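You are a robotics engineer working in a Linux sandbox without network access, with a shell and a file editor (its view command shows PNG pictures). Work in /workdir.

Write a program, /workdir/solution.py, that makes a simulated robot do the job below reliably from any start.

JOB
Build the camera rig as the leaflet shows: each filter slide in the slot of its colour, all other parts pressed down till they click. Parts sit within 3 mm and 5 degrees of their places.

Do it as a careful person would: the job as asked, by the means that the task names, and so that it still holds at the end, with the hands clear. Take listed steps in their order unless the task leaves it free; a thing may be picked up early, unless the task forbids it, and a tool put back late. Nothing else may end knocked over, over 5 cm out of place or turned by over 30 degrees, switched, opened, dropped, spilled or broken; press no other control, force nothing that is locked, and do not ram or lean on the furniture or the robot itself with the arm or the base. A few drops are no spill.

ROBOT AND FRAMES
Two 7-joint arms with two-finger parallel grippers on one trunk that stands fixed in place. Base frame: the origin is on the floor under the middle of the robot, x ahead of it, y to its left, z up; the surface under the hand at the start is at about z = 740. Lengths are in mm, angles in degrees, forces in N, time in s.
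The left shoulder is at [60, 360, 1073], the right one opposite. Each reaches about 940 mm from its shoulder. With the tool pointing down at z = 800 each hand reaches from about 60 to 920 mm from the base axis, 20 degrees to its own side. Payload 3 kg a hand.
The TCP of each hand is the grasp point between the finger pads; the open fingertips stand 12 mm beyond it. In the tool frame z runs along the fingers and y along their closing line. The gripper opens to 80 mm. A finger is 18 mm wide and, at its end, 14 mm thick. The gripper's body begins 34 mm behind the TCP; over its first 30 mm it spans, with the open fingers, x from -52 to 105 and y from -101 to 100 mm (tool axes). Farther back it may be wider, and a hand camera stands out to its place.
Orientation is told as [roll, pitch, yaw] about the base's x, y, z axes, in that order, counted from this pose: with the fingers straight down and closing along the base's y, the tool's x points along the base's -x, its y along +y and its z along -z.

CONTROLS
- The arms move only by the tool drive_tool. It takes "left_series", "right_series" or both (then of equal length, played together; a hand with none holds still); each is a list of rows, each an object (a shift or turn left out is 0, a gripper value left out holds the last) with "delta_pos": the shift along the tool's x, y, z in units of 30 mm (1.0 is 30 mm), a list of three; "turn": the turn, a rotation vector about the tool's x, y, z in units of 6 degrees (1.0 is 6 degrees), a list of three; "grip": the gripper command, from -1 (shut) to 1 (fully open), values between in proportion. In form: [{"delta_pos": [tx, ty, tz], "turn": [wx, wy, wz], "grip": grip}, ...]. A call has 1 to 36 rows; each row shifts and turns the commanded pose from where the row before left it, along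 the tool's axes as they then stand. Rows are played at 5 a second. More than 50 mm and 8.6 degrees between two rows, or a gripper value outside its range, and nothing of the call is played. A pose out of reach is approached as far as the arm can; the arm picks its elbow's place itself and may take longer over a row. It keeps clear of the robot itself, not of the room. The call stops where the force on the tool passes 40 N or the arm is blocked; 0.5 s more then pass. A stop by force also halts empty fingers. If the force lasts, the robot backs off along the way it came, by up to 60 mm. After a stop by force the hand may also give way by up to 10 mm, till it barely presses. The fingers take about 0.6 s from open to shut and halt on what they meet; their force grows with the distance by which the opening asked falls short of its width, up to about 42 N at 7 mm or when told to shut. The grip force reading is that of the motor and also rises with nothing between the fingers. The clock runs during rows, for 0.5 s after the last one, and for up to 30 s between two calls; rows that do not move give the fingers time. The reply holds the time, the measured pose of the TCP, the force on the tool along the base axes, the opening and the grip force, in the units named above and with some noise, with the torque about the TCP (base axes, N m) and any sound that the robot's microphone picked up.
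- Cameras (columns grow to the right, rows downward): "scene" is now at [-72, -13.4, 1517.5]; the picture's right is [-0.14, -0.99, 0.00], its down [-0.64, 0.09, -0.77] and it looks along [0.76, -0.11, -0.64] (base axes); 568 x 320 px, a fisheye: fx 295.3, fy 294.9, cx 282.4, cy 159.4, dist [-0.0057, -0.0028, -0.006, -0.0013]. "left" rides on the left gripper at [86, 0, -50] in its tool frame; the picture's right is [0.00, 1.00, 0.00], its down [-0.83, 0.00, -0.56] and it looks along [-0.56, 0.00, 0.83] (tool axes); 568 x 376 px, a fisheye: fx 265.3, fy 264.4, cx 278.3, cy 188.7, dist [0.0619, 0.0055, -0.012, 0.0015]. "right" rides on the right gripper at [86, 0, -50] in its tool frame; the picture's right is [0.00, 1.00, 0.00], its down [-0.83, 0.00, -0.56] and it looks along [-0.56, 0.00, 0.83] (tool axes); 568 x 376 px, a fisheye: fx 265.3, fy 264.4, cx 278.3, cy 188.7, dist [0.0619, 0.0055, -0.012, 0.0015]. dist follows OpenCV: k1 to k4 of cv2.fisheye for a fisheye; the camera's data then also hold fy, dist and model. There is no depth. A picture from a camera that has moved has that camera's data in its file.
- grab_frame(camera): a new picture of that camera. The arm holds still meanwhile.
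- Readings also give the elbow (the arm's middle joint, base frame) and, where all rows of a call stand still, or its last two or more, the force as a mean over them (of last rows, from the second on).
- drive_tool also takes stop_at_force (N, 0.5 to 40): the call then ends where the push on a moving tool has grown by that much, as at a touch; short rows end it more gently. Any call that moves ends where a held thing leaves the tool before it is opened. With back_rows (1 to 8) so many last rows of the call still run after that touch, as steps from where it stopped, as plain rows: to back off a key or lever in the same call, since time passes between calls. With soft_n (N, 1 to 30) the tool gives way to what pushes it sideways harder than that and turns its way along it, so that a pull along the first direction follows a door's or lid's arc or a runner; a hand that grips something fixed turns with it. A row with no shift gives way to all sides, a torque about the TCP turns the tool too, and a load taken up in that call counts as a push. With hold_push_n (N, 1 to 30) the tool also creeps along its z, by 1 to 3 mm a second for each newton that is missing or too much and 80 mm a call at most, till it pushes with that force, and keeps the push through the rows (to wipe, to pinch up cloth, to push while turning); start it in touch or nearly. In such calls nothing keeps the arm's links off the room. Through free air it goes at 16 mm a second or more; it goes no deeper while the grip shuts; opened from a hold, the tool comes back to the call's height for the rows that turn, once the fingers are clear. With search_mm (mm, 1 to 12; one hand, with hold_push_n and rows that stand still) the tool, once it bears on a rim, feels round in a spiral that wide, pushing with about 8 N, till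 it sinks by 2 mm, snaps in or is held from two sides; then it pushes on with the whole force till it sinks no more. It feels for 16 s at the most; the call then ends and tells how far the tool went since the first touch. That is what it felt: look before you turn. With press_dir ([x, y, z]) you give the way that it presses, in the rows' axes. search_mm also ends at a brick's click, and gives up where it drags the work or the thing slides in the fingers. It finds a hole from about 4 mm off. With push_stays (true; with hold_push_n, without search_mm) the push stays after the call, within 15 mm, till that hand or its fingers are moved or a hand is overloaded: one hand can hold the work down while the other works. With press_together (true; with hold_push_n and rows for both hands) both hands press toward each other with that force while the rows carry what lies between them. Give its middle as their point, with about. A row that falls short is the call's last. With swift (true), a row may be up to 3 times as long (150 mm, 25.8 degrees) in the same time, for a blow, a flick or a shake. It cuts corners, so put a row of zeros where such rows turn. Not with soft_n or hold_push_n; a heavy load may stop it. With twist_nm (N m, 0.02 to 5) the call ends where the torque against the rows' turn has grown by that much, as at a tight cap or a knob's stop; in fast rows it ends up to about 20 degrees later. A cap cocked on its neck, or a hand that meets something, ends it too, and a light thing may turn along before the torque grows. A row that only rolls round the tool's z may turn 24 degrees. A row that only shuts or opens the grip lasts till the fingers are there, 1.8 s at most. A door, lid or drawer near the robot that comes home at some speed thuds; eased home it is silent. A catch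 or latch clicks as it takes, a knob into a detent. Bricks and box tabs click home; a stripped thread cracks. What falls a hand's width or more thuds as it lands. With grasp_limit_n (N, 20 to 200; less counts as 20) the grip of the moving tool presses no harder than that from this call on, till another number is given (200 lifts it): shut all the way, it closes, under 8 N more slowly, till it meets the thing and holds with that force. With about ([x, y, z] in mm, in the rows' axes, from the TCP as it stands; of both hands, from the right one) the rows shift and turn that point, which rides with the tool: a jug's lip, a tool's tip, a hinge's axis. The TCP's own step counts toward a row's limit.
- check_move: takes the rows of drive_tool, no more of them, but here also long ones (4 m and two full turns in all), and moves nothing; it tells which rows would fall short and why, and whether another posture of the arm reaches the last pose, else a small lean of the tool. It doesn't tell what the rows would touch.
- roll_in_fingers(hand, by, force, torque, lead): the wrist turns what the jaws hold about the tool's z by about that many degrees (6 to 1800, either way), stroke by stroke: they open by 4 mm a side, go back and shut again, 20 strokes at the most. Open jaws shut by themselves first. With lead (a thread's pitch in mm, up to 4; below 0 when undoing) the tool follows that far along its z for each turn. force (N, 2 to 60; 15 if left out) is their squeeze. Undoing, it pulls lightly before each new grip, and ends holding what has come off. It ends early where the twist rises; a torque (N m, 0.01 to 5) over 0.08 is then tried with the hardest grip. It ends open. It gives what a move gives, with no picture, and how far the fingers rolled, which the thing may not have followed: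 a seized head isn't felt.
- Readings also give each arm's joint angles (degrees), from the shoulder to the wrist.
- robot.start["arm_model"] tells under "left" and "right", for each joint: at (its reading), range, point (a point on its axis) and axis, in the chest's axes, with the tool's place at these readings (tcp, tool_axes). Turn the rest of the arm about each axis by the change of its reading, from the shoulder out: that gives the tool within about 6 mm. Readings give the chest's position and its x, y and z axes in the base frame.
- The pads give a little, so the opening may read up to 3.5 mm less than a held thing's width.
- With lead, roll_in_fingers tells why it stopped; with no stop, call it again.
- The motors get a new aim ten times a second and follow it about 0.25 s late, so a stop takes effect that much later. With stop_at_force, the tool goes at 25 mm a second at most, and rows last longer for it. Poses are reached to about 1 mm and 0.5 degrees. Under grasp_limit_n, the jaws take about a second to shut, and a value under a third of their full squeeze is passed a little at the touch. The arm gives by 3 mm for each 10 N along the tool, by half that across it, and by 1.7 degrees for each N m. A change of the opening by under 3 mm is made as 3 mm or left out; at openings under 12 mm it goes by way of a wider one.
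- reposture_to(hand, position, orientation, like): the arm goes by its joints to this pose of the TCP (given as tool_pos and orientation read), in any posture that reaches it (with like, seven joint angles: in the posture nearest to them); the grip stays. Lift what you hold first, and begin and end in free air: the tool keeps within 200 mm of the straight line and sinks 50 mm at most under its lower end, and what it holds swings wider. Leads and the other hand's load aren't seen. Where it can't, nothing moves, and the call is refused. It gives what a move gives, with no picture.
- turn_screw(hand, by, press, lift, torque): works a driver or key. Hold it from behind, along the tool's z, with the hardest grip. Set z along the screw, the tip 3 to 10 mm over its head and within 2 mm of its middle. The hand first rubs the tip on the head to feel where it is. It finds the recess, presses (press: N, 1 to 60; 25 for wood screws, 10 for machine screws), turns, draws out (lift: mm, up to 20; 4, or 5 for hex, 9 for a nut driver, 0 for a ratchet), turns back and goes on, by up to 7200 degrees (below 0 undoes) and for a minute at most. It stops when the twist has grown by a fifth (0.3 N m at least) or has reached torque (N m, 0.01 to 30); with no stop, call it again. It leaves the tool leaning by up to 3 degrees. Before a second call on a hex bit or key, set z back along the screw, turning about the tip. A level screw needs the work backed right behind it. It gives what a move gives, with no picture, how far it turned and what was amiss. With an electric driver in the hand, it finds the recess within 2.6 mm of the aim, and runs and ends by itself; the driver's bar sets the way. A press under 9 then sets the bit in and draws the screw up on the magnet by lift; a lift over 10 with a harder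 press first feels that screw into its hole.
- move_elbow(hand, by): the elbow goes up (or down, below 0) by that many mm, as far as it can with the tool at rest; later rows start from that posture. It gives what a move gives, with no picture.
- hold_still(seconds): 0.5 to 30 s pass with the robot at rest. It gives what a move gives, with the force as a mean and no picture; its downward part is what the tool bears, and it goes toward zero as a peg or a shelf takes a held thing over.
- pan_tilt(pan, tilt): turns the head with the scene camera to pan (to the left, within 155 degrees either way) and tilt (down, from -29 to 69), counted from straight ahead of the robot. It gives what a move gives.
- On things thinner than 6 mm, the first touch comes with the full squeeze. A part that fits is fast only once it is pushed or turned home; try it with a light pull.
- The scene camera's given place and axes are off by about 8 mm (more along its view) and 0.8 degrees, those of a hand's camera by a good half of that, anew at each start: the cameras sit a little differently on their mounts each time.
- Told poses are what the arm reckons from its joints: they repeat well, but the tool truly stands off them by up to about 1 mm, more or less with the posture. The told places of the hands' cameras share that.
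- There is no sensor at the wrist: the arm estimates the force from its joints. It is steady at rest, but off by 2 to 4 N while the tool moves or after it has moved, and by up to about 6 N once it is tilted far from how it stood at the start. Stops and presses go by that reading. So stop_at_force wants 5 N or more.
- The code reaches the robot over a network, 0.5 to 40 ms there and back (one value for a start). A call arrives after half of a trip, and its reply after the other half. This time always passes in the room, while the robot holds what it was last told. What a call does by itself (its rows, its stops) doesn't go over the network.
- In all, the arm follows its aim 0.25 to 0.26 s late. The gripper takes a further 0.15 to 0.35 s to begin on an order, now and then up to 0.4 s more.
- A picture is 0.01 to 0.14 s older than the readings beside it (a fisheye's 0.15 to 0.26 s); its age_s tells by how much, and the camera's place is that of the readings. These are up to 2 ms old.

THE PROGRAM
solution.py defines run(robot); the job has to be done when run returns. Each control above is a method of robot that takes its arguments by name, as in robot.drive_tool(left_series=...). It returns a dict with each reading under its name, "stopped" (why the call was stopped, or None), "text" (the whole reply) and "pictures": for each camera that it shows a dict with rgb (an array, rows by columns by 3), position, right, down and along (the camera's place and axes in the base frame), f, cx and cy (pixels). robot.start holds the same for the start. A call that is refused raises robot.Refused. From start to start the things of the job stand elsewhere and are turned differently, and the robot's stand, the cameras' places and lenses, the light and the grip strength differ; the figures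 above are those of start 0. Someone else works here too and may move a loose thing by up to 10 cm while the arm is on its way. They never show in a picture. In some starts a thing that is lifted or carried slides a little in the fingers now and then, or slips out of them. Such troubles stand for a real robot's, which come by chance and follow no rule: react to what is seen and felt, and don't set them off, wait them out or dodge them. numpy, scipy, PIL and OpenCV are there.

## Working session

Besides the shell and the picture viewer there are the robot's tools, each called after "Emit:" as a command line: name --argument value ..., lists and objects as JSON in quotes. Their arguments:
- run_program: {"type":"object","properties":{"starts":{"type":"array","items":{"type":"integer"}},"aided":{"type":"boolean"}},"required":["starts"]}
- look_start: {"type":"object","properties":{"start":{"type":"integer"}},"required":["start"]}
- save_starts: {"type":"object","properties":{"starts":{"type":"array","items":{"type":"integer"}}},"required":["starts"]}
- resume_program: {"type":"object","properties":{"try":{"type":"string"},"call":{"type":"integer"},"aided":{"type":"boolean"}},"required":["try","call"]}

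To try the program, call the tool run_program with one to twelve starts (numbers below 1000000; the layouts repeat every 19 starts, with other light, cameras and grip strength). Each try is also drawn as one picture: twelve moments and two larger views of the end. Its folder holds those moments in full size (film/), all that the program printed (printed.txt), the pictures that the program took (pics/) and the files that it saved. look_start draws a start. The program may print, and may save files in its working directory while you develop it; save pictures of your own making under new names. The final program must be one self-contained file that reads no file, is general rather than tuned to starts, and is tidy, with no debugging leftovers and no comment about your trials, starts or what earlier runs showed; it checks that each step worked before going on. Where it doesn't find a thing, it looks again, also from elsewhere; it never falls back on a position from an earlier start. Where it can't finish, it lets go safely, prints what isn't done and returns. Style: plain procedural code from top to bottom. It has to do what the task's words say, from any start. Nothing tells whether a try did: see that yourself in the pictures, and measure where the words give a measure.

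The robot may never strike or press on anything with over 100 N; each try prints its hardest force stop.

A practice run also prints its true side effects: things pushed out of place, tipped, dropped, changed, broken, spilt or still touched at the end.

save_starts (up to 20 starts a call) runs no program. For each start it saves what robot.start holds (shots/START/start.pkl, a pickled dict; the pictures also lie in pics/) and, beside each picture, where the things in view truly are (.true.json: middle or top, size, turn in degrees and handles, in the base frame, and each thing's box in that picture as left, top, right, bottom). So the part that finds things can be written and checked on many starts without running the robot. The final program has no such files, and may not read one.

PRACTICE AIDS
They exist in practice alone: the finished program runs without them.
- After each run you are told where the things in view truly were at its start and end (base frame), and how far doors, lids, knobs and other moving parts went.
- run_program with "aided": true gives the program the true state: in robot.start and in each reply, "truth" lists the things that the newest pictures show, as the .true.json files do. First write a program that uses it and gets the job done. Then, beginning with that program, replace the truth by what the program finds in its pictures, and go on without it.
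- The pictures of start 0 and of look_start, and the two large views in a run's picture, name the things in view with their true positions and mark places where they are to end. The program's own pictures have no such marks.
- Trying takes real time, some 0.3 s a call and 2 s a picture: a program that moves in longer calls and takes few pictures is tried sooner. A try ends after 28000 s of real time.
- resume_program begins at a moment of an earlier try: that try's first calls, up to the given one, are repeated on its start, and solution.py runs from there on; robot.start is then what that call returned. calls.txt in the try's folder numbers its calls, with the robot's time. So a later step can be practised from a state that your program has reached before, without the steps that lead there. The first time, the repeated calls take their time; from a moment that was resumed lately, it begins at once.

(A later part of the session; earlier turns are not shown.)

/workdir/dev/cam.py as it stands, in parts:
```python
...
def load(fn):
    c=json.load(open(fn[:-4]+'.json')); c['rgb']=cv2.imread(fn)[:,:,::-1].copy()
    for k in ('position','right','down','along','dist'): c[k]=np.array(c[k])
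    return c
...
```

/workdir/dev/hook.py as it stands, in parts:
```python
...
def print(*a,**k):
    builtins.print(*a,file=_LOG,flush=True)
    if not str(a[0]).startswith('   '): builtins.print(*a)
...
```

View /workdir/runs/027_start122/film.png

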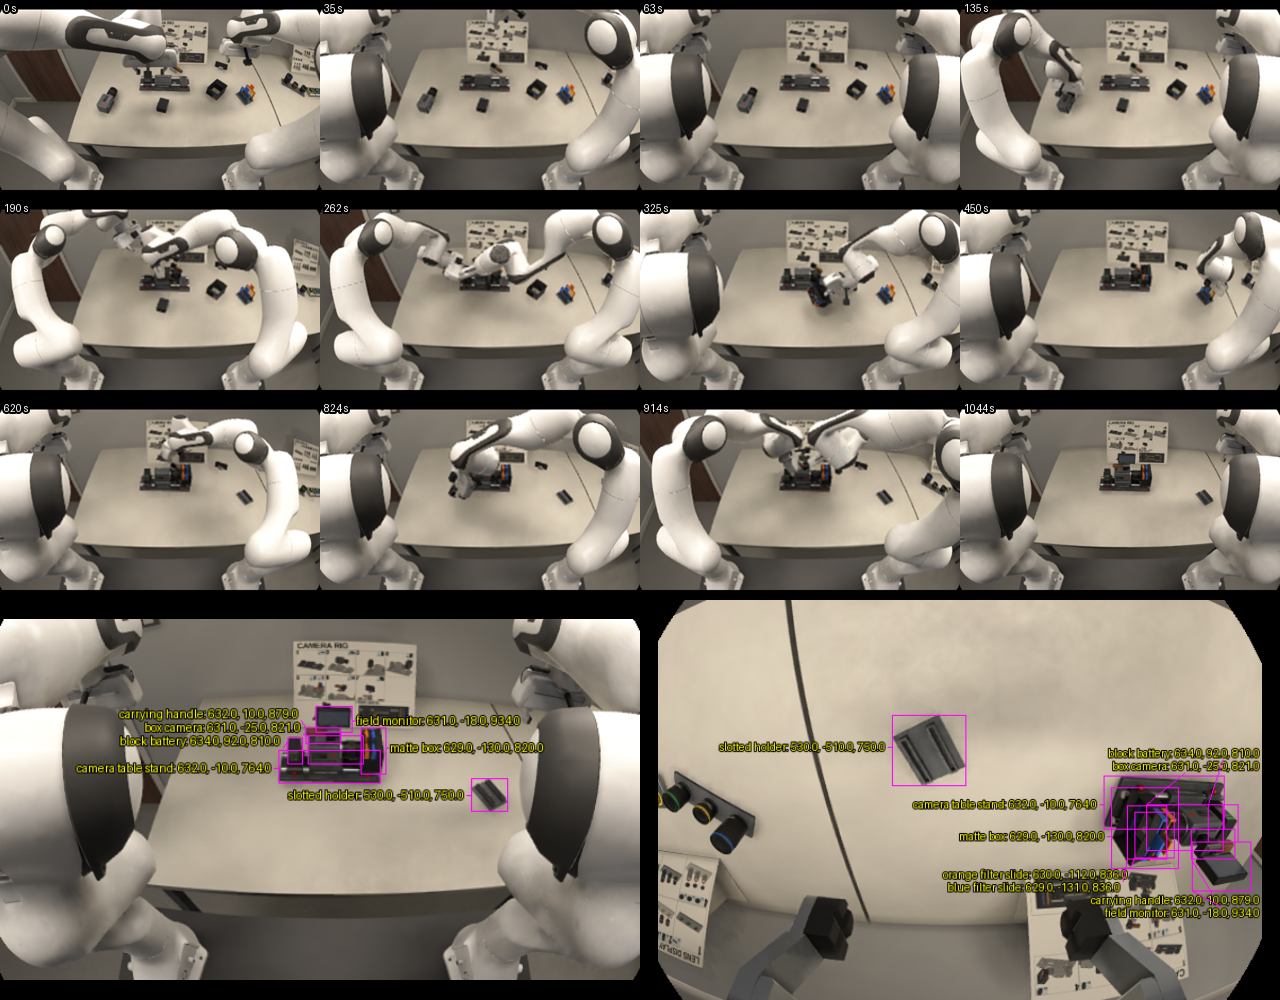

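```bash
cd /workdir; cat > /tmp/show.py <<'EOF'
import sys,os,cv2,numpy as np
r=sys.argv[1]; want=list(map(int,sys.argv[2:]))
p='/workdir/runs/%s/'%r
g=[int(l.split()[0]) for l in open(p+'calls.txt') if 'grab_frame' in l]
pics=sorted(f for f in os.listdir(p+'pics') if f.endswith('png') and not f.startswith('000'))
m=dict(zip(g,pics))
im=[cv2.putText(cv2.imread(p+'pics/'+m[n]),'%d %s'%(n,m[n][4:-4]),(5,368),0,0.6,(0,255,255),2) for n in want]
while len(im)%3: im.append(im[0]*0)
cv2.imwrite('/tmp/show.jpg',np.vstack([np.hstack(im[i:i+3]) for i in range(0,len(im),3)]))
EOF
python3 /tmp/show.py 027_start114 140 153 158 168 169 171 172 282 283 336 351 352
```

```text
(no output)
```

View /tmp/show.jpg

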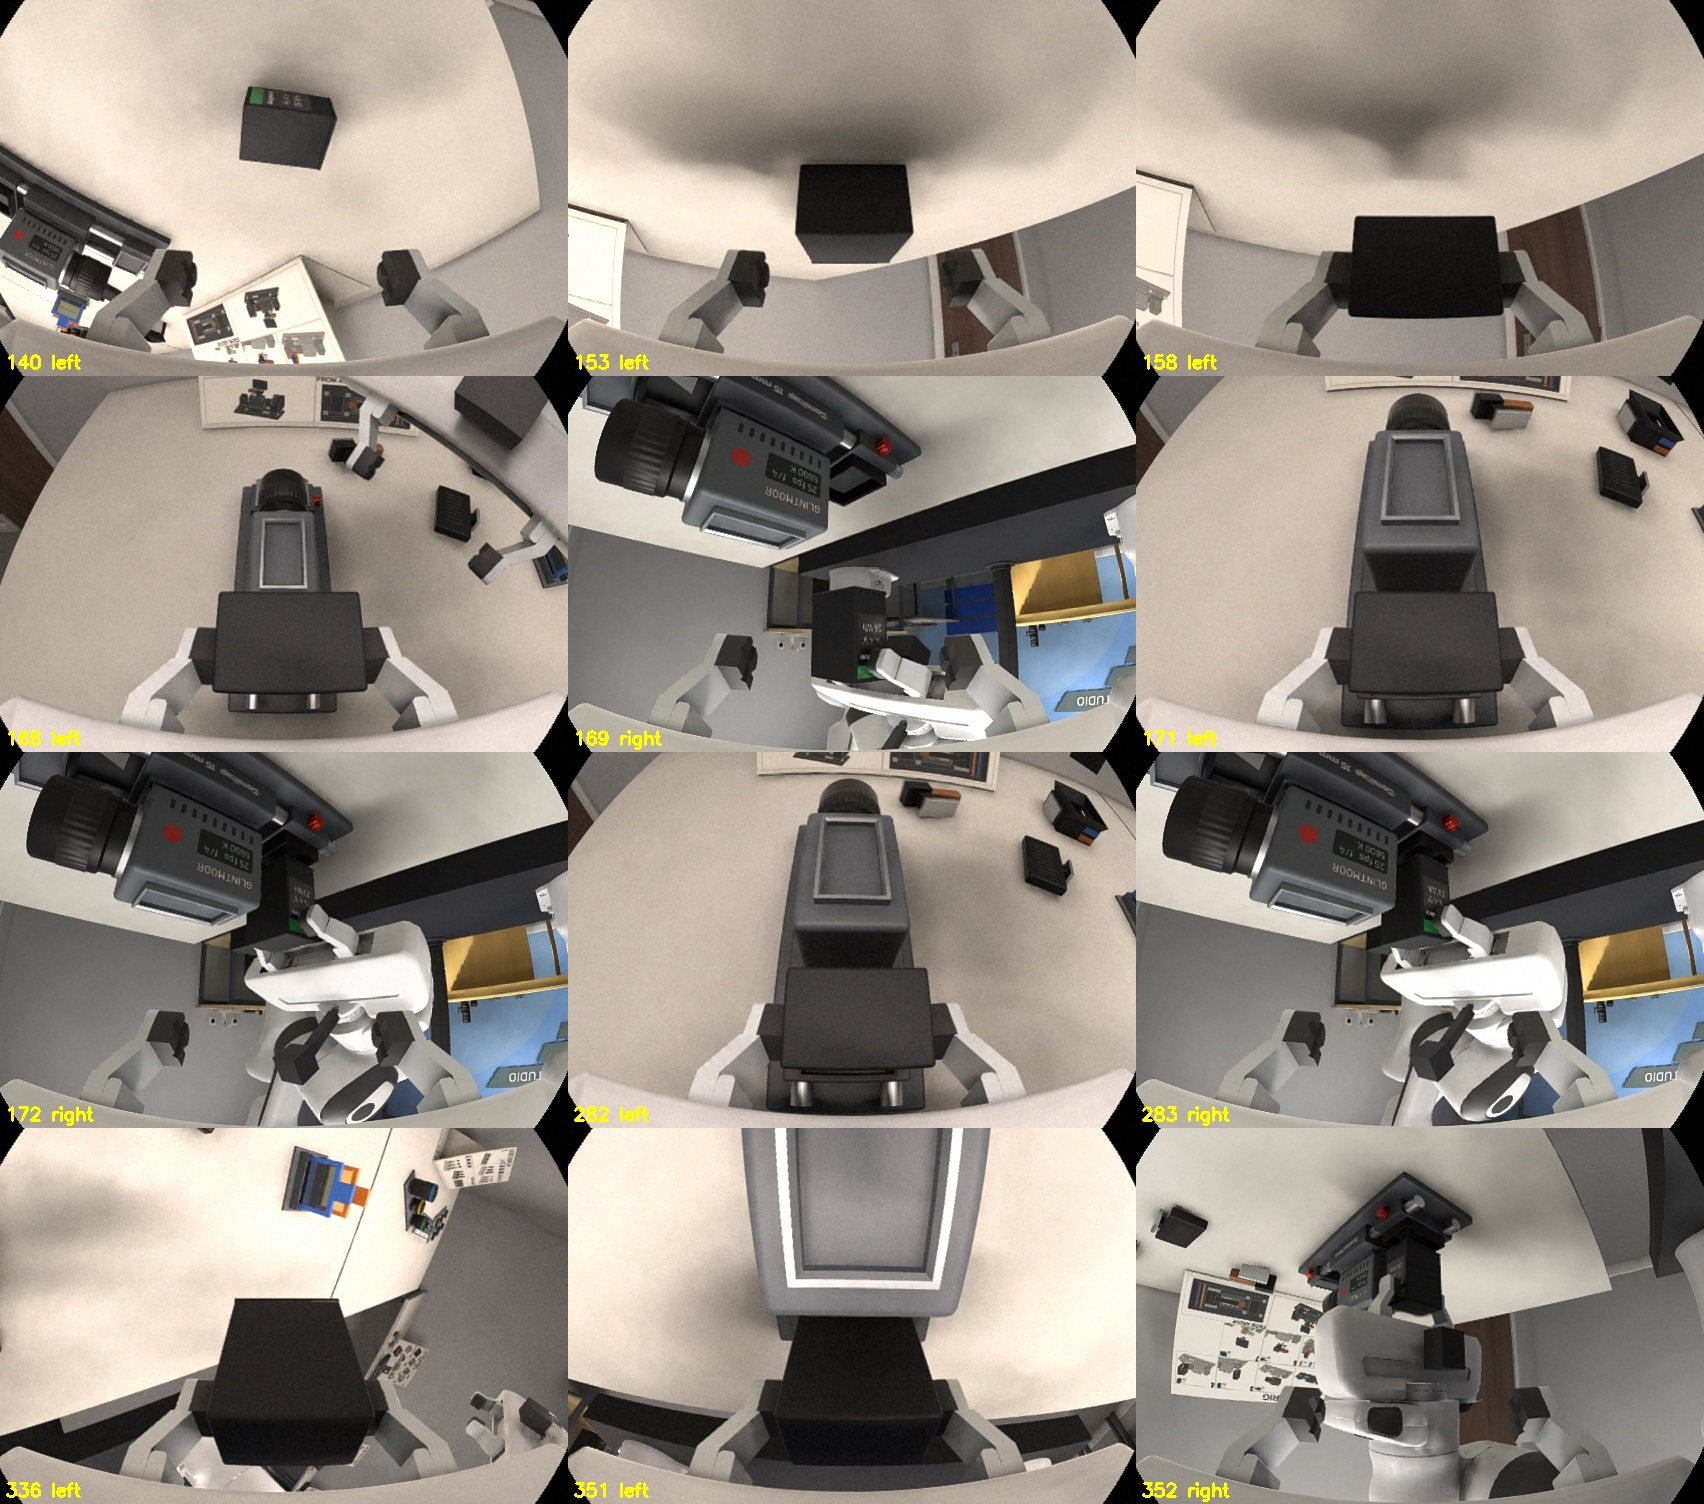

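```bash
cd /workdir; python3 - <<'EOF'
s=open('/tmp/ends.py').read()
a,b=s.index('E={'),s.index('W=np')
new='''E={
110:[(521,-174,40),(600,-109,836,40),(614,-97,836,40),(532,-165,821,40),(442,-239,810,-140),(613,-97,820,40),(505,-187,879,40),(527,-169,934,40)],
111:[(517,-1,-152),(426,-49,836,-152),(409,-57,836,-152),(504,-8,821,-153),(607,46,810,28),(410,-57,820,-152),(535,8,879,-152),(510,-5,934,-153)],
112:[(535,-40,7),(637,-27,836,7),(655,-25,836,8),(550,-39,821,8),(434,-54,810,-173),(655,-25,820,8),(515,-43,879,8),(543,-39,934,8)],
113:[(633,44,-16),(731,16,836,-17),(750,10,836,-17),(647,39,821,-16),(535,72,810,164),(749,10,820,-17),(614,49,879,-17),(640,41,934,-16)],
114:[(554,2,3),(656,7,836,3),(675,8,836,3),(569,3,821,3),(452,-3,810,-178),(674,8,820,3),(534,1,879,3),(562,3,934,4)],
115:[(576,-51,162),(478,-19,836,-18),(460,-13,836,-18),(562,-46,821,162),(672,-82,811,162),(461,-13,820,162),(595,-57,879,162),(568,-48,934,163)],
116:[(545,-84,86),(552,19,836,-93),(553,38,836,-93),(546,-69,821,86),(539,-185,810,-94),(553,36,820,87),(544,-104,879,86),(546,-76,934,87)],
118:[(616,-195,-171),(514,-211,836,9),(496,-214,836,10),(601,-198,821,-171),(716,-180,810,-171),(497,-214,820,-171),(635,-192,879,-171),(608,-197,934,-171)],
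122:[(632,-10,-91),(630,-112,836,-91),(629,-131,836,-91),(631,-25,821,-91),(634,92,810,88),(629,-130,820,-91),(632,10,879,-91),(631,-18,934,-91)],
125:[(643,-8,-39),(722,-72,836,-39),(737,-84,836,-39),(654,-17,821,-39),(564,56,810,141),(736,-83,820,-39),(627,5,879,-39),(649,-13,934,-39)],
126:[(529,-85,-45),(602,-158,836,-45),(616,-170,836,-45),(540,-96,821,-45),(456,-14,810,136),(615,-170,820,-44),(515,-71,879,-44),(535,-91,934,-45)],
144:[(643,-8,-39),(722,-72,836,-39),(737,-84,836,-39),(654,-17,821,-39),(563,57,810,141),(736,-83,820,-39),(627,5,879,-39),(649,-13,934,-39)],
}
'''
exec(s[:a]+new+s[b:])
EOF
md5sum solution.py
```

```text
110 max off 1.2 mm max turn 0 deg
111 max off 1.3 mm max turn 1 deg
112 max off 1.6 mm max turn 1 deg
113 max off 1.1 mm max turn 1 deg
114 max off 0.9 mm max turn 1 deg
115 max off 1.5 mm max turn 1 deg
116 max off 1.3 mm max turn 1 deg
118 max off 1.2 mm max turn 1 deg
122 max off 1.3 mm max turn 1 deg
125 max off 1.5 mm max turn 0 deg
126 max off 1.4 mm max turn 1 deg
144 max off 1.5 mm max turn 0 deg
ff48ea182e497d1e421afc1b04a629d9  solution.py
```

Emit:
run_program --starts '[117,119,120,121,123,124,127,128,132,133,142,146]'

```text
start 117: the program ran to its end; ended at 868 s after 631 calls; force stops 0; side effects: none; picture: runs/028_start117/film.png
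truly, at the start (base frame, mm): camera table stand middle [606.0, 27.0, 764.0], turned 42.0 degrees; orange filter slide middle [592.0, -422.0, 794.0], turned -59.0 degrees; blue filter slide middle [568.0, -381.0, 794.0], turned -59.0 degrees; box camera middle [523.0, 316.0, 768.0], turned 54.0 degrees; block battery middle [687.0, 386.0, 758.0], turned 48.0 degrees; matte box middle [475.0, -269.0, 767.0], turned -78.0 degrees; carrying handle middle [675.0, 233.0, 756.0], turned -154.0 degrees; field monitor middle [652.0, -178.0, 751.0], turned 5.0 degrees; slotted holder middle [580.0, -401.0, 750.0], turned -59.0 degrees
truly, at the end (base frame, mm): camera table stand middle [606.0, 27.0, 764.0], turned 42.0 degrees; orange filter slide middle [682.0, 96.0, 836.0], turned 42.0 degrees; blue filter slide middle [696.0, 109.0, 836.0], turned -138.0 degrees; box camera middle [617.0, 37.0, 821.0], turned 42.0 degrees; block battery middle [530.0, -41.0, 810.0], turned -138.0 degrees; matte box middle [695.0, 108.0, 820.0], turned 42.0 degrees; carrying handle middle [591.0, 14.0, 879.0], turned 42.0 degrees; field monitor middle [612.0, 33.0, 934.0], turned 41.0 degrees; slotted holder middle [580.0, -401.0, 750.0], turned -59.0 degrees
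the handle has left the fingers; trying again
The rig is built.

start 119: the program ran to its end; ended at 854 s after 617 calls; force stops 0; side effects: none; picture: runs/028_start119/film.png
truly, at the start (base frame, mm): camera table stand middle [545.0, -57.0, 764.0], turned 174.0 degrees; orange filter slide middle [613.0, -518.0, 794.0], turned -100.0 degrees; blue filter slide middle [621.0, -471.0, 794.0], turned -100.0 degrees; box camera middle [625.0, 269.0, 768.0], turned -162.0 degrees; block battery middle [588.0, 142.0, 758.0], turned 41.0 degrees; matte box middle [461.0, -341.0, 784.0], turned -72.0 degrees; carrying handle middle [719.0, 138.0, 756.0], turned -17.0 degrees; field monitor middle [730.0, -292.0, 751.0], turned -135.0 degrees; slotted holder middle [617.0, -494.0, 750.0], turned -100.0 degrees
truly, at the end (base frame, mm): camera table stand middle [545.0, -57.0, 764.0], turned 174.0 degrees; orange filter slide middle [443.0, -46.0, 836.0], turned -6.0 degrees; blue filter slide middle [424.0, -44.0, 836.0], turned -6.0 degrees; box camera middle [530.0, -55.0, 821.0], turned 174.0 degrees; block battery middle [646.0, -68.0, 810.0], turned -6.0 degrees; matte box middle [425.0, -44.0, 820.0], turned 174.0 degrees; carrying handle middle [565.0, -59.0, 879.0], turned 174.0 degrees; field monitor middle [537.0, -56.0, 934.0], turned 174.0 degrees; slotted holder middle [617.0, -494.0, 750.0], turned -100.0 degrees
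the handle has left the fingers; trying again
The rig is built.

start 120: the program ran to its end; ended at 830 s after 604 calls; force stops 0; side effects: none; picture: runs/028_start120/film.png
truly, at the start (base frame, mm): camera table stand middle [522.0, 258.0, 764.0], turned -137.0 degrees; orange filter slide middle [675.0, -360.0, 794.0], turned -66.0 degrees; blue filter slide middle [655.0, -316.0, 794.0], turned -66.0 degrees; box camera middle [740.0, 146.0, 768.0], turned 92.0 degrees; block battery middle [619.0, 512.0, 758.0], turned 101.0 degrees; matte box middle [566.0, -46.0, 767.0], turned 57.0 degrees; carrying handle middle [720.0, -45.0, 756.0], turned -139.0 degrees; field monitor middle [725.0, -191.0, 751.0], turned 92.0 degrees; slotted holder middle [665.0, -338.0, 750.0], turned -66.0 degrees; leaflet middle [914.0, 68.0, 873.0], turned -85.0 degrees
truly, at the end (base frame, mm): camera table stand middle [522.0, 258.0, 764.0], turned -137.0 degrees; orange filter slide middle [446.0, 188.0, 836.0], turned 43.0 degrees; blue filter slide middle [433.0, 175.0, 836.0], turned 43.0 degrees; box camera middle [511.0, 248.0, 821.0], turned -137.0 degrees; block battery middle [597.0, 327.0, 810.0], turned 43.0 degrees; matte box middle [434.0, 176.0, 820.0], turned -137.0 degrees; carrying handle middle [537.0, 272.0, 879.0], turned -137.0 degrees; field monitor middle [516.0, 253.0, 934.0], turned -137.0 degrees
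the battery is not where it was; trying again
The rig is built.

start 121: the program ran to its end; ended at 818 s after 581 calls; force stops 0; side effects: none; picture: runs/028_start121/film.png
truly, at the start (base frame, mm): camera table stand middle [531.0, -11.0, 764.0], turned 127.0 degrees; orange filter slide middle [677.0, -411.0, 794.0], turned -85.0 degrees; blue filter slide middle [673.0, -363.0, 794.0], turned -85.0 degrees; box camera middle [560.0, 289.0, 768.0], turned -135.0 degrees; block battery middle [761.0, 212.0, 758.0], turned 171.0 degrees; matte box middle [653.0, -241.0, 767.0], turned -104.0 degrees; carrying handle middle [759.0, 60.0, 756.0], turned -104.0 degrees; field monitor middle [783.0, -188.0, 751.0], turned 147.0 degrees; slotted holder middle [675.0, -387.0, 750.0], turned -85.0 degrees
truly, at the end (base frame, mm): camera table stand middle [531.0, -11.0, 764.0], turned 127.0 degrees; orange filter slide middle [469.0, 71.0, 836.0], turned -53.0 degrees; blue filter slide middle [458.0, 87.0, 836.0], turned -53.0 degrees; box camera middle [522.0, 1.0, 821.0], turned 127.0 degrees; block battery middle [592.0, -93.0, 810.0], turned -53.0 degrees; matte box middle [458.0, 85.0, 820.0], turned 127.0 degrees; carrying handle middle [543.0, -27.0, 879.0], turned 127.0 degrees; field monitor middle [526.0, -4.0, 934.0], turned 127.0 degrees
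The rig is built.

start 123: the program ran to its end; ended at 1999 s after 1317 calls; force stops 1, the hardest at 40 N; side effects: none; picture: runs/028_start123/film.png
truly, at the start (base frame, mm): camera table stand middle [624.0, -23.0, 764.0], turned 117.0 degrees; orange filter slide middle [792.0, -411.0, 794.0], turned -56.0 degrees; blue filter slide middle [766.0, -371.0, 794.0], turned -56.0 degrees; box camera middle [505.0, 235.0, 768.0], turned 88.0 degrees; block battery middle [676.0, 344.0, 758.0], turned -112.0 degrees; matte box middle [471.0, -313.0, 767.0], turned -170.0 degrees; carrying handle middle [937.0, 315.0, 756.0], turned -115.0 degrees; field monitor middle [761.0, -265.0, 751.0], turned -179.0 degrees; slotted holder middle [779.0, -391.0, 750.0], turned -56.0 degrees
truly, at the end (base frame, mm): camera table stand middle [624.0, -23.0, 764.0], turned 117.0 degrees; orange filter slide middle [578.0, 69.0, 836.0], turned -63.0 degrees; blue filter slide middle [569.0, 85.0, 836.0], turned -64.0 degrees; box camera middle [617.0, -10.0, 821.0], turned 117.0 degrees; block battery middle [671.0, -115.0, 810.0], turned 117.0 degrees; matte box middle [570.0, 84.0, 820.0], turned 117.0 degrees; carrying handle middle [633.0, -41.0, 879.0], turned 117.0 degrees; field monitor middle [621.0, -16.0, 934.0], turned 117.0 degrees
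truly, parts that move: light switch rocker turns from -7 (shut) to 7 (open) degrees: 7 at the start, 7 to 7 on the way, 7 at the end
the matte box is not where it was; trying again
the matte box has left the fingers; trying again
The rig is built.

start 124: the program ran to its end; ended at 869 s after 625 calls; force stops 0; side effects: none; picture: runs/028_start124/film.png
truly, at the start (base frame, mm): camera table stand middle [523.0, -61.0, 764.0], turned 159.0 degrees; orange filter slide middle [611.0, -598.0, 794.0], turned -98.0 degrees; blue filter slide middle [618.0, -550.0, 794.0], turned -98.0 degrees; box camera middle [722.0, 177.0, 768.0], turned 3.0 degrees; block battery middle [827.0, 64.0, 758.0], turned -2.0 degrees; matte box middle [396.0, -421.0, 767.0], turned -91.0 degrees; carrying handle middle [811.0, 293.0, 756.0], turned 115.0 degrees; field monitor middle [569.0, -283.0, 751.0], turned 38.0 degrees; leaflet middle [820.0, -215.0, 873.0], turned -92.0 degrees; slotted holder middle [615.0, -574.0, 750.0], turned -98.0 degrees
truly, at the end (base frame, mm): camera table stand middle [523.0, -61.0, 764.0], turned 159.0 degrees; orange filter slide middle [427.0, -24.0, 836.0], turned -21.0 degrees; blue filter slide middle [409.0, -17.0, 836.0], turned -21.0 degrees; box camera middle [509.0, -56.0, 821.0], turned 159.0 degrees; block battery middle [617.0, -98.0, 810.0], turned 159.0 degrees; matte box middle [410.0, -17.0, 820.0], turned 159.0 degrees; carrying handle middle [541.0, -68.0, 879.0], turned 159.0 degrees; field monitor middle [515.0, -58.0, 934.0], turned 159.0 degrees; slotted holder middle [615.0, -574.0, 750.0], turned -98.0 degrees
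truly, parts that move: light switch rocker turns from -7 (shut) to 7 (open) degrees: 7 at the start, 7 to 7 on the way, 7 at the end
The rig is built.

start 127: the program ran to its end; ended at 8317 s after 6099 calls; force stops 0; side effects: rig handle on the floor; picture: runs/028_start127/film.png
truly, at the start (base frame, mm): camera table stand middle [667.0, -49.0, 764.0], turned -124.0 degrees; orange filter slide middle [638.0, -313.0, 794.0], turned -87.0 degrees; blue filter slide middle [636.0, -265.0, 794.0], turned -87.0 degrees; box camera middle [562.0, 426.0, 768.0], turned 53.0 degrees; block battery middle [685.0, 232.0, 758.0], turned 23.0 degrees; matte box middle [953.0, -269.0, 767.0], turned 12.0 degrees; carrying handle middle [839.0, 270.0, 756.0], turned -24.0 degrees; field monitor middle [869.0, -93.0, 751.0], turned -64.0 degrees; slotted holder middle [637.0, -289.0, 750.0], turned -87.0 degrees
truly, at the end (base frame, mm): camera table stand middle [667.0, -49.0, 764.0], turned -123.0 degrees; orange filter slide middle [611.0, -135.0, 836.0], turned -123.0 degrees; blue filter slide middle [601.0, -151.0, 836.0], turned -123.0 degrees; box camera middle [659.0, -62.0, 821.0], turned -123.0 degrees; block battery middle [723.0, 35.0, 810.0], turned 56.0 degrees; matte box middle [601.0, -150.0, 820.0], turned -123.0 degrees; carrying handle middle [460.0, -520.0, 24.0], turned -107.0 degrees; field monitor middle [783.0, -144.0, 751.0], turned -64.0 degrees
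the camera has left the fingers; trying again
the blue slide has left the fingers; trying again
the handle has left the fingers; trying again
the handle is not to be seen; trying again
the handle is not to be seen; trying again
the handle is not to be seen; trying again
the handle is not to be seen; trying again
the handle is not to be seen; trying again
the handle is not to be seen; trying again
the handle is not to be seen; trying again
the handle is not to be seen; trying again
the handle is not to be seen; trying again
the handle is not to be seen; trying again
the handle is not to be seen; trying again
the handle is not to be seen; trying again
the handle is not to be seen; trying again
the handle is not to be seen; trying again
the handle is not to be seen; trying again
the handle is not to be seen; trying again
the handle is not to be seen; trying again
the handle is not to be seen; trying again
the handle is not to be seen; trying again
the handle is not to be seen; trying again
the handle is not to be seen; trying again
the handle is not to be seen; trying again
the handle is not to be seen; trying again
the handle is not to be seen; trying again
the handle is not to be seen; trying again
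the handle is not to be seen; trying again
the handle is not to be seen; trying again
Not built in: handle, monitor

start 128: the program ran to its end; ended at 881 s after 635 calls; force stops 0; side effects: none; picture: runs/028_start128/film.png
truly, at the start (base frame, mm): camera table stand middle [594.0, 128.0, 764.0], turned -170.0 degrees; orange filter slide middle [578.0, -434.0, 794.0], turned -118.0 degrees; blue filter slide middle [600.0, -391.0, 794.0], turned -118.0 degrees; box camera middle [670.0, 464.0, 768.0], turned 74.0 degrees; block battery middle [828.0, 393.0, 758.0], turned -24.0 degrees; matte box middle [597.0, -116.0, 767.0], turned -126.0 degrees; carrying handle middle [494.0, 336.0, 756.0], turned -100.0 degrees; field monitor middle [763.0, -98.0, 751.0], turned -23.0 degrees; leaflet middle [942.0, -25.0, 873.0], turned -88.0 degrees; slotted holder middle [589.0, -413.0, 750.0], turned -118.0 degrees
truly, at the end (base frame, mm): camera table stand middle [594.0, 128.0, 764.0], turned -170.0 degrees; orange filter slide middle [493.0, 111.0, 836.0], turned 10.0 degrees; blue filter slide middle [475.0, 108.0, 836.0], turned 10.0 degrees; box camera middle [579.0, 125.0, 821.0], turned -170.0 degrees; block battery middle [695.0, 145.0, 810.0], turned 10.0 degrees; matte box middle [475.0, 108.0, 820.0], turned -170.0 degrees; carrying handle middle [614.0, 131.0, 879.0], turned -170.0 degrees; field monitor middle [586.0, 127.0, 934.0], turned -170.0 degrees; slotted holder middle [589.0, -413.0, 750.0], turned -118.0 degrees
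truly, parts that move: light switch rocker turns from -7 (shut) to 7 (open) degrees: 7 at the start, 7 to 7 on the way, 7 at the end
the battery is not where it was; trying again
The rig is built.

start 132: the program ran to its end; ended at 849 s after 622 calls; force stops 0; side effects: none; picture: runs/028_start132/film.png
truly, at the start (base frame, mm): camera table stand middle [633.0, 44.0, 764.0], turned -16.0 degrees; orange filter slide middle [547.0, -468.0, 794.0], turned -78.0 degrees; blue filter slide middle [537.0, -421.0, 794.0], turned -78.0 degrees; box camera middle [655.0, 264.0, 768.0], turned 169.0 degrees; block battery middle [814.0, 337.0, 758.0], turned -8.0 degrees; matte box middle [526.0, -267.0, 767.0], turned 98.0 degrees; carrying handle middle [699.0, -138.0, 756.0], turned 120.0 degrees; field monitor middle [684.0, -283.0, 751.0], turned -145.0 degrees; slotted holder middle [542.0, -445.0, 750.0], turned -78.0 degrees; leaflet middle [924.0, -55.0, 873.0], turned -92.0 degrees
truly, at the end (base frame, mm): camera table stand middle [633.0, 44.0, 764.0], turned -16.0 degrees; orange filter slide middle [731.0, 15.0, 836.0], turned -16.0 degrees; blue filter slide middle [749.0, 10.0, 836.0], turned -17.0 degrees; box camera middle [647.0, 39.0, 821.0], turned -16.0 degrees; block battery middle [535.0, 72.0, 810.0], turned 164.0 degrees; matte box middle [749.0, 10.0, 820.0], turned -16.0 degrees; carrying handle middle [614.0, 49.0, 879.0], turned -16.0 degrees; field monitor middle [640.0, 41.0, 934.0], turned -16.0 degrees; slotted holder middle [542.0, -445.0, 750.0], turned -78.0 degrees
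the handle has shifted in the fingers; trying again
The rig is built.

start 133: the program ran to its end; ended at 832 s after 594 calls; force stops 0; side effects: none; picture: runs/028_start133/film.png
truly, at the start (base frame, mm): camera table stand middle [554.0, 2.0, 764.0], turned 3.0 degrees; orange filter slide middle [615.0, -493.0, 794.0], turned -83.0 degrees; blue filter slide middle [610.0, -446.0, 794.0], turned -83.0 degrees; box camera middle [470.0, 250.0, 768.0], turned 168.0 degrees; block battery middle [689.0, 312.0, 758.0], turned -146.0 degrees; matte box middle [828.0, -399.0, 767.0], turned 78.0 degrees; carrying handle middle [781.0, -117.0, 756.0], turned 106.0 degrees; field monitor middle [679.0, -269.0, 751.0], turned 161.0 degrees; slotted holder middle [612.0, -469.0, 750.0], turned -83.0 degrees
truly, at the end (base frame, mm): camera table stand middle [554.0, 2.0, 764.0], turned 3.0 degrees; orange filter slide middle [656.0, 7.0, 836.0], turned 3.0 degrees; blue filter slide middle [676.0, 8.0, 836.0], turned 2.0 degrees; box camera middle [569.0, 3.0, 821.0], turned 3.0 degrees; block battery middle [452.0, -3.0, 810.0], turned -177.0 degrees; matte box middle [674.0, 8.0, 820.0], turned 3.0 degrees; carrying handle middle [534.0, 1.0, 879.0], turned 3.0 degrees; field monitor middle [562.0, 3.0, 934.0], turned 3.0 degrees; slotted holder middle [612.0, -469.0, 750.0], turned -83.0 degrees
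the camera is not where it was; trying again
The rig is built.

start 142: the program ran to its end; ended at 1046 s after 725 calls; force stops 0; side effects: none; picture: runs/028_start142/film.png
truly, at the start (base frame, mm): camera table stand middle [624.0, -23.0, 764.0], turned 117.0 degrees; orange filter slide middle [792.0, -411.0, 794.0], turned -56.0 degrees; blue filter slide middle [766.0, -371.0, 794.0], turned -56.0 degrees; box camera middle [505.0, 235.0, 768.0], turned 88.0 degrees; block battery middle [676.0, 344.0, 758.0], turned -112.0 degrees; matte box middle [471.0, -313.0, 767.0], turned -170.0 degrees; carrying handle middle [937.0, 315.0, 756.0], turned -115.0 degrees; field monitor middle [761.0, -265.0, 751.0], turned -179.0 degrees; slotted holder middle [779.0, -391.0, 750.0], turned -56.0 degrees; leaflet middle [974.0, 0.0, 873.0], turned -90.0 degrees
truly, at the end (base frame, mm): camera table stand middle [624.0, -23.0, 764.0], turned 117.0 degrees; orange filter slide middle [578.0, 68.0, 836.0], turned -63.0 degrees; blue filter slide middle [570.0, 85.0, 836.0], turned -63.0 degrees; box camera middle [618.0, -10.0, 821.0], turned 117.0 degrees; block battery middle [670.0, -114.0, 810.0], turned 117.0 degrees; matte box middle [570.0, 84.0, 820.0], turned 117.0 degrees; carrying handle middle [633.0, -41.0, 879.0], turned 116.0 degrees; field monitor middle [621.0, -16.0, 934.0], turned 117.0 degrees
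the stand is not where it was; trying again
The rig is built.

start 146: the program ran to its end; ended at 1005 s after 681 calls; force stops 0; side effects: none; picture: runs/028_start146/film.png
truly, at the start (base frame, mm): camera table stand middle [667.0, -49.0, 764.0], turned -124.0 degrees; orange filter slide middle [638.0, -313.0, 794.0], turned -87.0 degrees; blue filter slide middle [636.0, -265.0, 794.0], turned -87.0 degrees; box camera middle [562.0, 426.0, 768.0], turned 53.0 degrees; block battery middle [685.0, 232.0, 758.0], turned 23.0 degrees; matte box middle [953.0, -270.0, 767.0], turned 12.0 degrees; carrying handle middle [839.0, 269.0, 756.0], turned -24.0 degrees; field monitor middle [869.0, -93.0, 751.0], turned -64.0 degrees; slotted holder middle [637.0, -289.0, 750.0], turned -87.0 degrees
truly, at the end (base frame, mm): camera table stand middle [667.0, -49.0, 764.0], turned -124.0 degrees; orange filter slide middle [611.0, -135.0, 836.0], turned -123.0 degrees; blue filter slide middle [600.0, -151.0, 836.0], turned -123.0 degrees; box camera middle [659.0, -62.0, 821.0], turned -124.0 degrees; block battery middle [723.0, 36.0, 810.0], turned 56.0 degrees; matte box middle [600.0, -150.0, 820.0], turned -123.0 degrees; carrying handle middle [678.0, -33.0, 879.0], turned -124.0 degrees; field monitor middle [662.0, -56.0, 934.0], turned -124.0 degrees
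the right arm finds no free way; trying again
The rig is built.
```

```bash
cd /workdir; for s in 127 123; do echo == $s; head -1400 runs/028_start$s/calls.txt | head -$([ $s = 127 ] && echo 760 || echo 1400) | awk '{k=substr($4,1,1); if(k==p){n++} else {if(p)printf "%s%s ",p,(n>1?n:""); if(k=="g")printf "%s:",$1; n=1;p=k}} END{print p}' | cut -c1-4500; done; ls runs/028_start127/film
```

```text
== 127
r3 d 5:g r2 d 9:g r d 12:g r2 d 16:g r3 d 21:g r2 d 25:g r d 28:g r2 d 32:g r3 d 37:g r2 d 41:g r2 d 45:g r4 d 51:g r2 d 55:g r2 d 59:g r5 d 66:g r2 d 70:g r d2 74:g d 76:g d8 r3 d2 90:g r2 d 94:g r3 d 99:g r3 d 104:g r2 d11 r4 d2 124:g r3 d 129:g r4 d 135:g r3 d 140:g r d2 144:g d 146:g d4 151:g r6 d2 160:g r3 d 165:g r4 d 171:g r3 d 176:g r2 d2 181:g d 183:g d4 188:g r3 d 193:g r d2 197:g d 199:g d5 r 206:g r2 d r2 d 213:g3 d 217:g2 d17 236:g2 r3 d 242:g r3 d 247:g r2 d2 252:g d 254:g d4 259:g r5 d 266:g r3 d2 272:g d 274:g d5 r2 282:g r3 d r2 d2 291:g3 d 295:g2 d19 316:g2 r4 d 323:g r3 d 328:g r d2 332:g d 334:g d4 339:g r5 d 346:g r2 d2 351:g d 353:g d5 r2 361:g r4 d r2 d2 371:g3 d 375:g2 d18 395:g2 r6 d 404:g r2 d 408:g r d2 412:g d 414:g d3 r4 d2 424:g r3 d 429:g r d2 433:g d 435:g d4 440:g r3 d r2 d2 449:g3 d 453:g2 d30 485:g2 r4 d2 493:g r2 d 497:g r d2 501:g d 503:g d4 508:g r3 d r d 515:g3 d 519:g2 d29 550:g2 r3 d 556:g r2 d 560:g r3 d2 566:g d 568:g d4 573:g r4 d 579:g r4 d2 586:g d 588:g d5 r2 596:g r5 d 603:g r2 d 607:g r2 d 611:g r d 614:g r d 617:g r2 d 621:g r3 d2 627:g r2 d 631:g r d 634:g r2 d 638:g r3 d 643:g r2 d 647:g r d 650:g r2 d 654:g r d 657:g r2 d 661:g r2 d 665:g r2 d 669:g r d 672:g r2 d 676:g r2 d 680:g r2 d 684:g r2 d 688:g r d 691:g r d 694:g r2 d 698:g r3 d 703:g r2 d 707:g r d 710:g r2 d 714:g r3 d 719:g r3 d 724:g r2 d 728:g r2 d 732:g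 r d 735:g r2 d 739:g r3 d 744:g r2 d 748:g r d 751:g r2 d 755:g r3 d 760:g
== 123
r3 d 5:g r2 d 9:g r d 12:g r2 d 16:g r3 d 21:g r2 d 25:g r d 28:g r2 d 32:g r3 d 37:g r2 d 41:g r d 44:g r2 d 48:g r3 d 53:g r2 d 57:g r d 60:g r2 d 64:g r3 d 69:g r d 72:g r d 75:g r2 d 79:g r3 d 84:g r d 87:g r d 90:g r2 d 94:g r3 d 99:g r2 d 103:g r d 106:g r2 d 110:g r2 d 114:g r2 d 118:g r d 121:g r2 d 125:g r3 d 130:g r2 d 134:g r2 d 138:g r4 d 144:g r2 d 148:g r2 d 152:g r3 d 157:g r3 d 162:g r d10 r3 d2 179:g r2 d 183:g r2 d 187:g r3 d 192:g r3 d 197:g r3 d 202:g r3 d10 r4 d2 222:g r2 d 226:g r2 d 230:g r3 d 235:g r3 d 240:g r3 d 245:g r3 d11 r4 d2 266:g r2 d 270:g r2 d 274:g r2 d 278:g r3 d 283:g r3 d 288:g r2 d10 r4 d2 307:g r3 d 312:g r2 d 316:g r2 d 320:g r2 d 324:g r2 d 328:g r d10 r4 d2 346:g r2 d 350:g r2 d 354:g r2 d 358:g r3 d 363:g r3 d 368:g r d2 372:g d 374:g d4 379:g r3 d 384:g r d2 388:g d 390:g d5 r2 398:g r d r2 d 404:g3 d 408:g2 d17 427:g2 r4 d 434:g r2 d 438:g r3 d11 r2 d2 457:g r3 d 462:g r2 d 466:g r2 d 470:g r2 d 474:g r2 d 478:g r2 d11 r2 d2 496:g r2 d 500:g r2 d 504:g r2 d 508:g r2 d 512:g r2 d 516:g r2 d11 r3 d2 535:g r3 d 540:g r2 d 544:g r2 d 548:g r2 d 552:g r2 d 556:g r3 d12 r2 d2 576:g r2 d 580:g r2 d 584:g r2 d 588:g r2 d 592:g r2 d 596:g r d11 r3 d2 614:g r2 d 618:g r2 d 622:g r2 d 626:g r2 d 630:g r2 d 634:g r4 d2 641:g d 643:g d4 648:g r4 d 654:g r2 d2 659:g d 661:g d5 r2 669:g r3 d r2 d2 678:g3 d 682:g2 d19 703:g2 r5 d 711:g r2 d 715:g r2 d10 r2 d2 732:g r3 d 737:g r2 d 741:g r2 d 745:g r2 d 749:g r2 d 753:g r3 d10 r2 d2 771:g r2 d 775:g r3 d 780:g r3 d 785:g r2 d 789:g r2 d 793:g r3 d11 r3 d2 813:g r2 d 817:g r2 d 821:g r2 d 825:g r2 d 829:g r2 d 833:g r3 d10 r2 d2 851:g r2 d 855:g r2 d 859:g r2 d 863:g r2 d 867:g r2 d 871:g r4 d2 878:g d 880:g d8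 r3 d2 894:g r2 d 898:g r4 d 904:g r2 d 908:g r2 d2 913:g d 915:g d r d2 920:g r2 d 924:g r3 d 929:g r3 d 934:g r2 d2 939:g d 941:g d4 r3 d2 951:g r3 d 956:g r3 d2 962:g d 964:g d4 969:g r3 d 974:g r2 d2 979:g d 981:g d5 r3 990:g r5 d r4 d2 1003:g3 d 1007:g2 d16 1025:g2 r4 d 1032:g r2 d 1036:g r2 d2 1041:g d 1043:g d4 1048:g r3 d r2 d 1056:g3 d 1060:g2 d29 1091:g2 r5 d2 1100:g r2 d 1104:g r2 d2 1109:g d 1111:g d4 1116:g r3 d r2 d 1124:g3 d 1128:g2 d30 1160:g2 r4 d 1167:g r3 d 1172:g r4 d2 1179:g d 1181:g d4 1186:g r3 d 1191:g r2 d2 1196:g d 1198:g d5 r2 1206:g r3 d r2 d 1214:g3 d 1218:g2 d15 1235:g2 r5 d2 1244:g r2 d 1248:g r2 d2 1253:g d 1255:g d4 1260:g r2 d 1264:g r3 d2 1270:g d 1272:g d5 r2 1280:g r4 d r2 d2 1290:g3 d 1294:g2 d16 1312:g2 r
00_0s.png
01_143s.png
02_392s.png
03_913s.png
04_1383s.png
05_2099s.png
06_2857s.png
07_3695s.png
08_4539s.png
09_5577s.png
10_6851s.png
11_8317s.png
```

View /workdir/runs/028_start127/film.png

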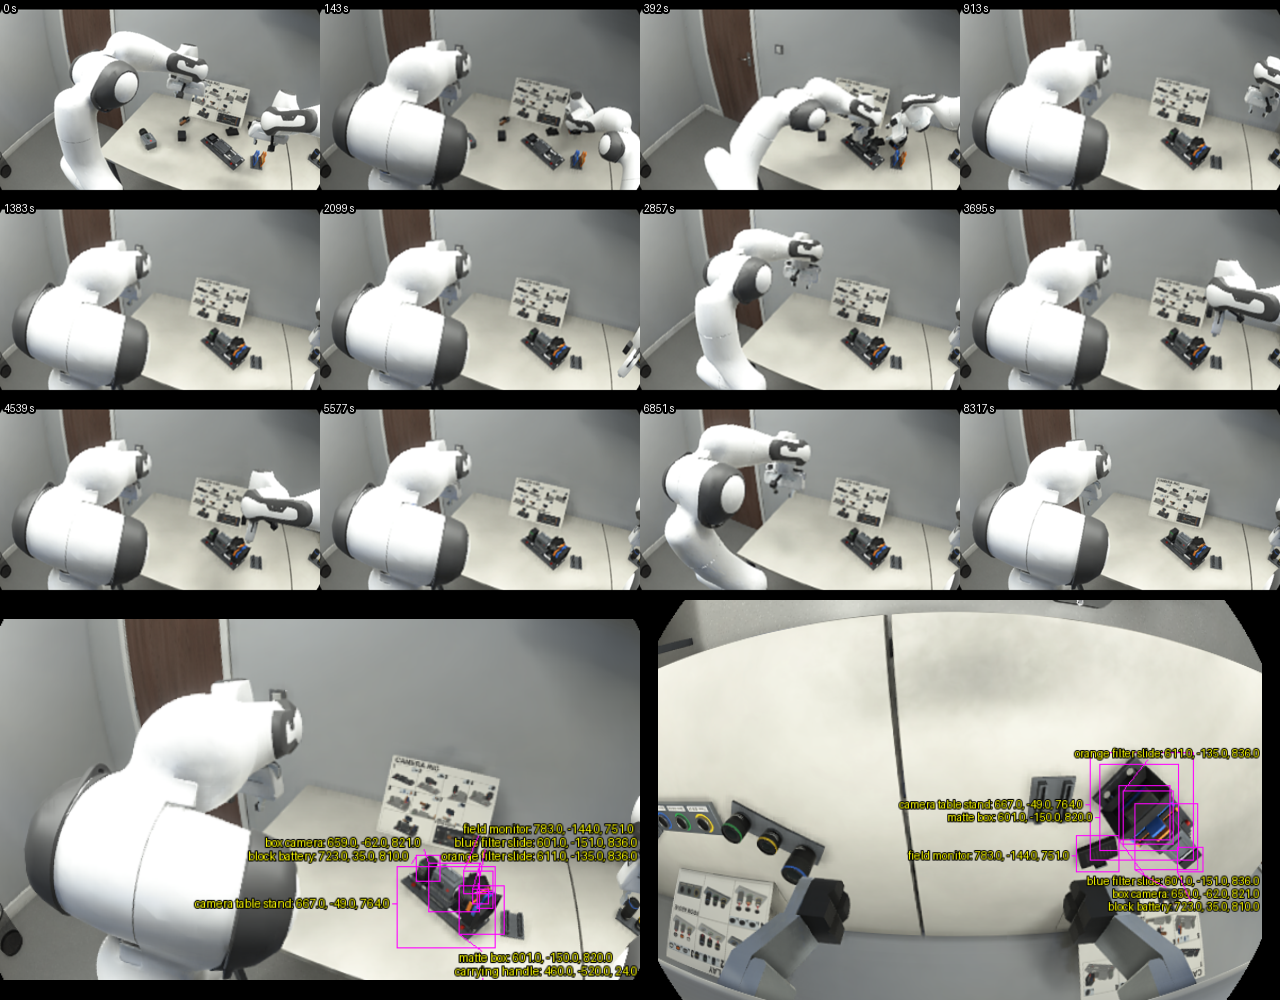

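```bash
cd /workdir; sed -i 's/^pics=sorted(\(.*\))$/pics=sorted((\1),key=lambda f:int(f.split("_")[0]))/' /tmp/show.py; python3 /tmp/show.py 028_start127 573 579 586 588 596 603; sed -n '592,604p' runs/028_start127/calls.txt; python3 - <<'EOF'
import os,json,numpy as np
p='/workdir/runs/028_start127/'
g=[int(l.split()[0]) for l in open(p+'calls.txt') if 'grab_frame' in l]
pics=sorted((f for f in os.listdir(p+'pics') if f.endswith('json') and not f.startswith('000')),key=lambda f:int(f.split('_')[0]))
m=dict(zip(g,pics))
for n in (573,579,586,588,596,603,607):
    j=json.load(open(p+'pics/'+m[n])); print(n,m[n],j['position'],np.round(j['along'],2))
EOF
cp /tmp/show.jpg /tmp/show1.jpg; python3 /tmp/show.py 028_start123 5 9 12 157 162 179 197 202 222
```

```text
592 866.1 s drive_tool
593 867.6 s drive_tool
594 869.4 s reposture_to
595 871.1 s reposture_to
596 871.1 s grab_frame
597 873.0 s reposture_to
598 875.2 s reposture_to
599 877.1 s reposture_to
600 878.8 s reposture_to
601 880.7 s reposture_to
602 881.8 s drive_tool
603 881.8 s grab_frame
604 883.8 s reposture_to
573 619_left.json [765.9, 302.7, 846.1] [ 0.74 -0.34 -0.58]
579 625_left.json [578.5, 114.1, 1008.0] [-0.13 -0.65 -0.75]
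586 632_right.json [417.9, -26.9, 980.5] [ 0.76  0.59 -0.27]
588 634_right.json [434.6, 18.5, 972.0] [ 0.77  0.58 -0.26]
596 643_right.json [447.5, 55.8, 968.2] [ 0.76  0.59 -0.26]
603 650_left.json [495.0, 214.2, 980.7] [ 0.29 -0.64 -0.71]
607 654_left.json [426.1, 84.4, 980.2] [ 0.69  0.12 -0.72]
```

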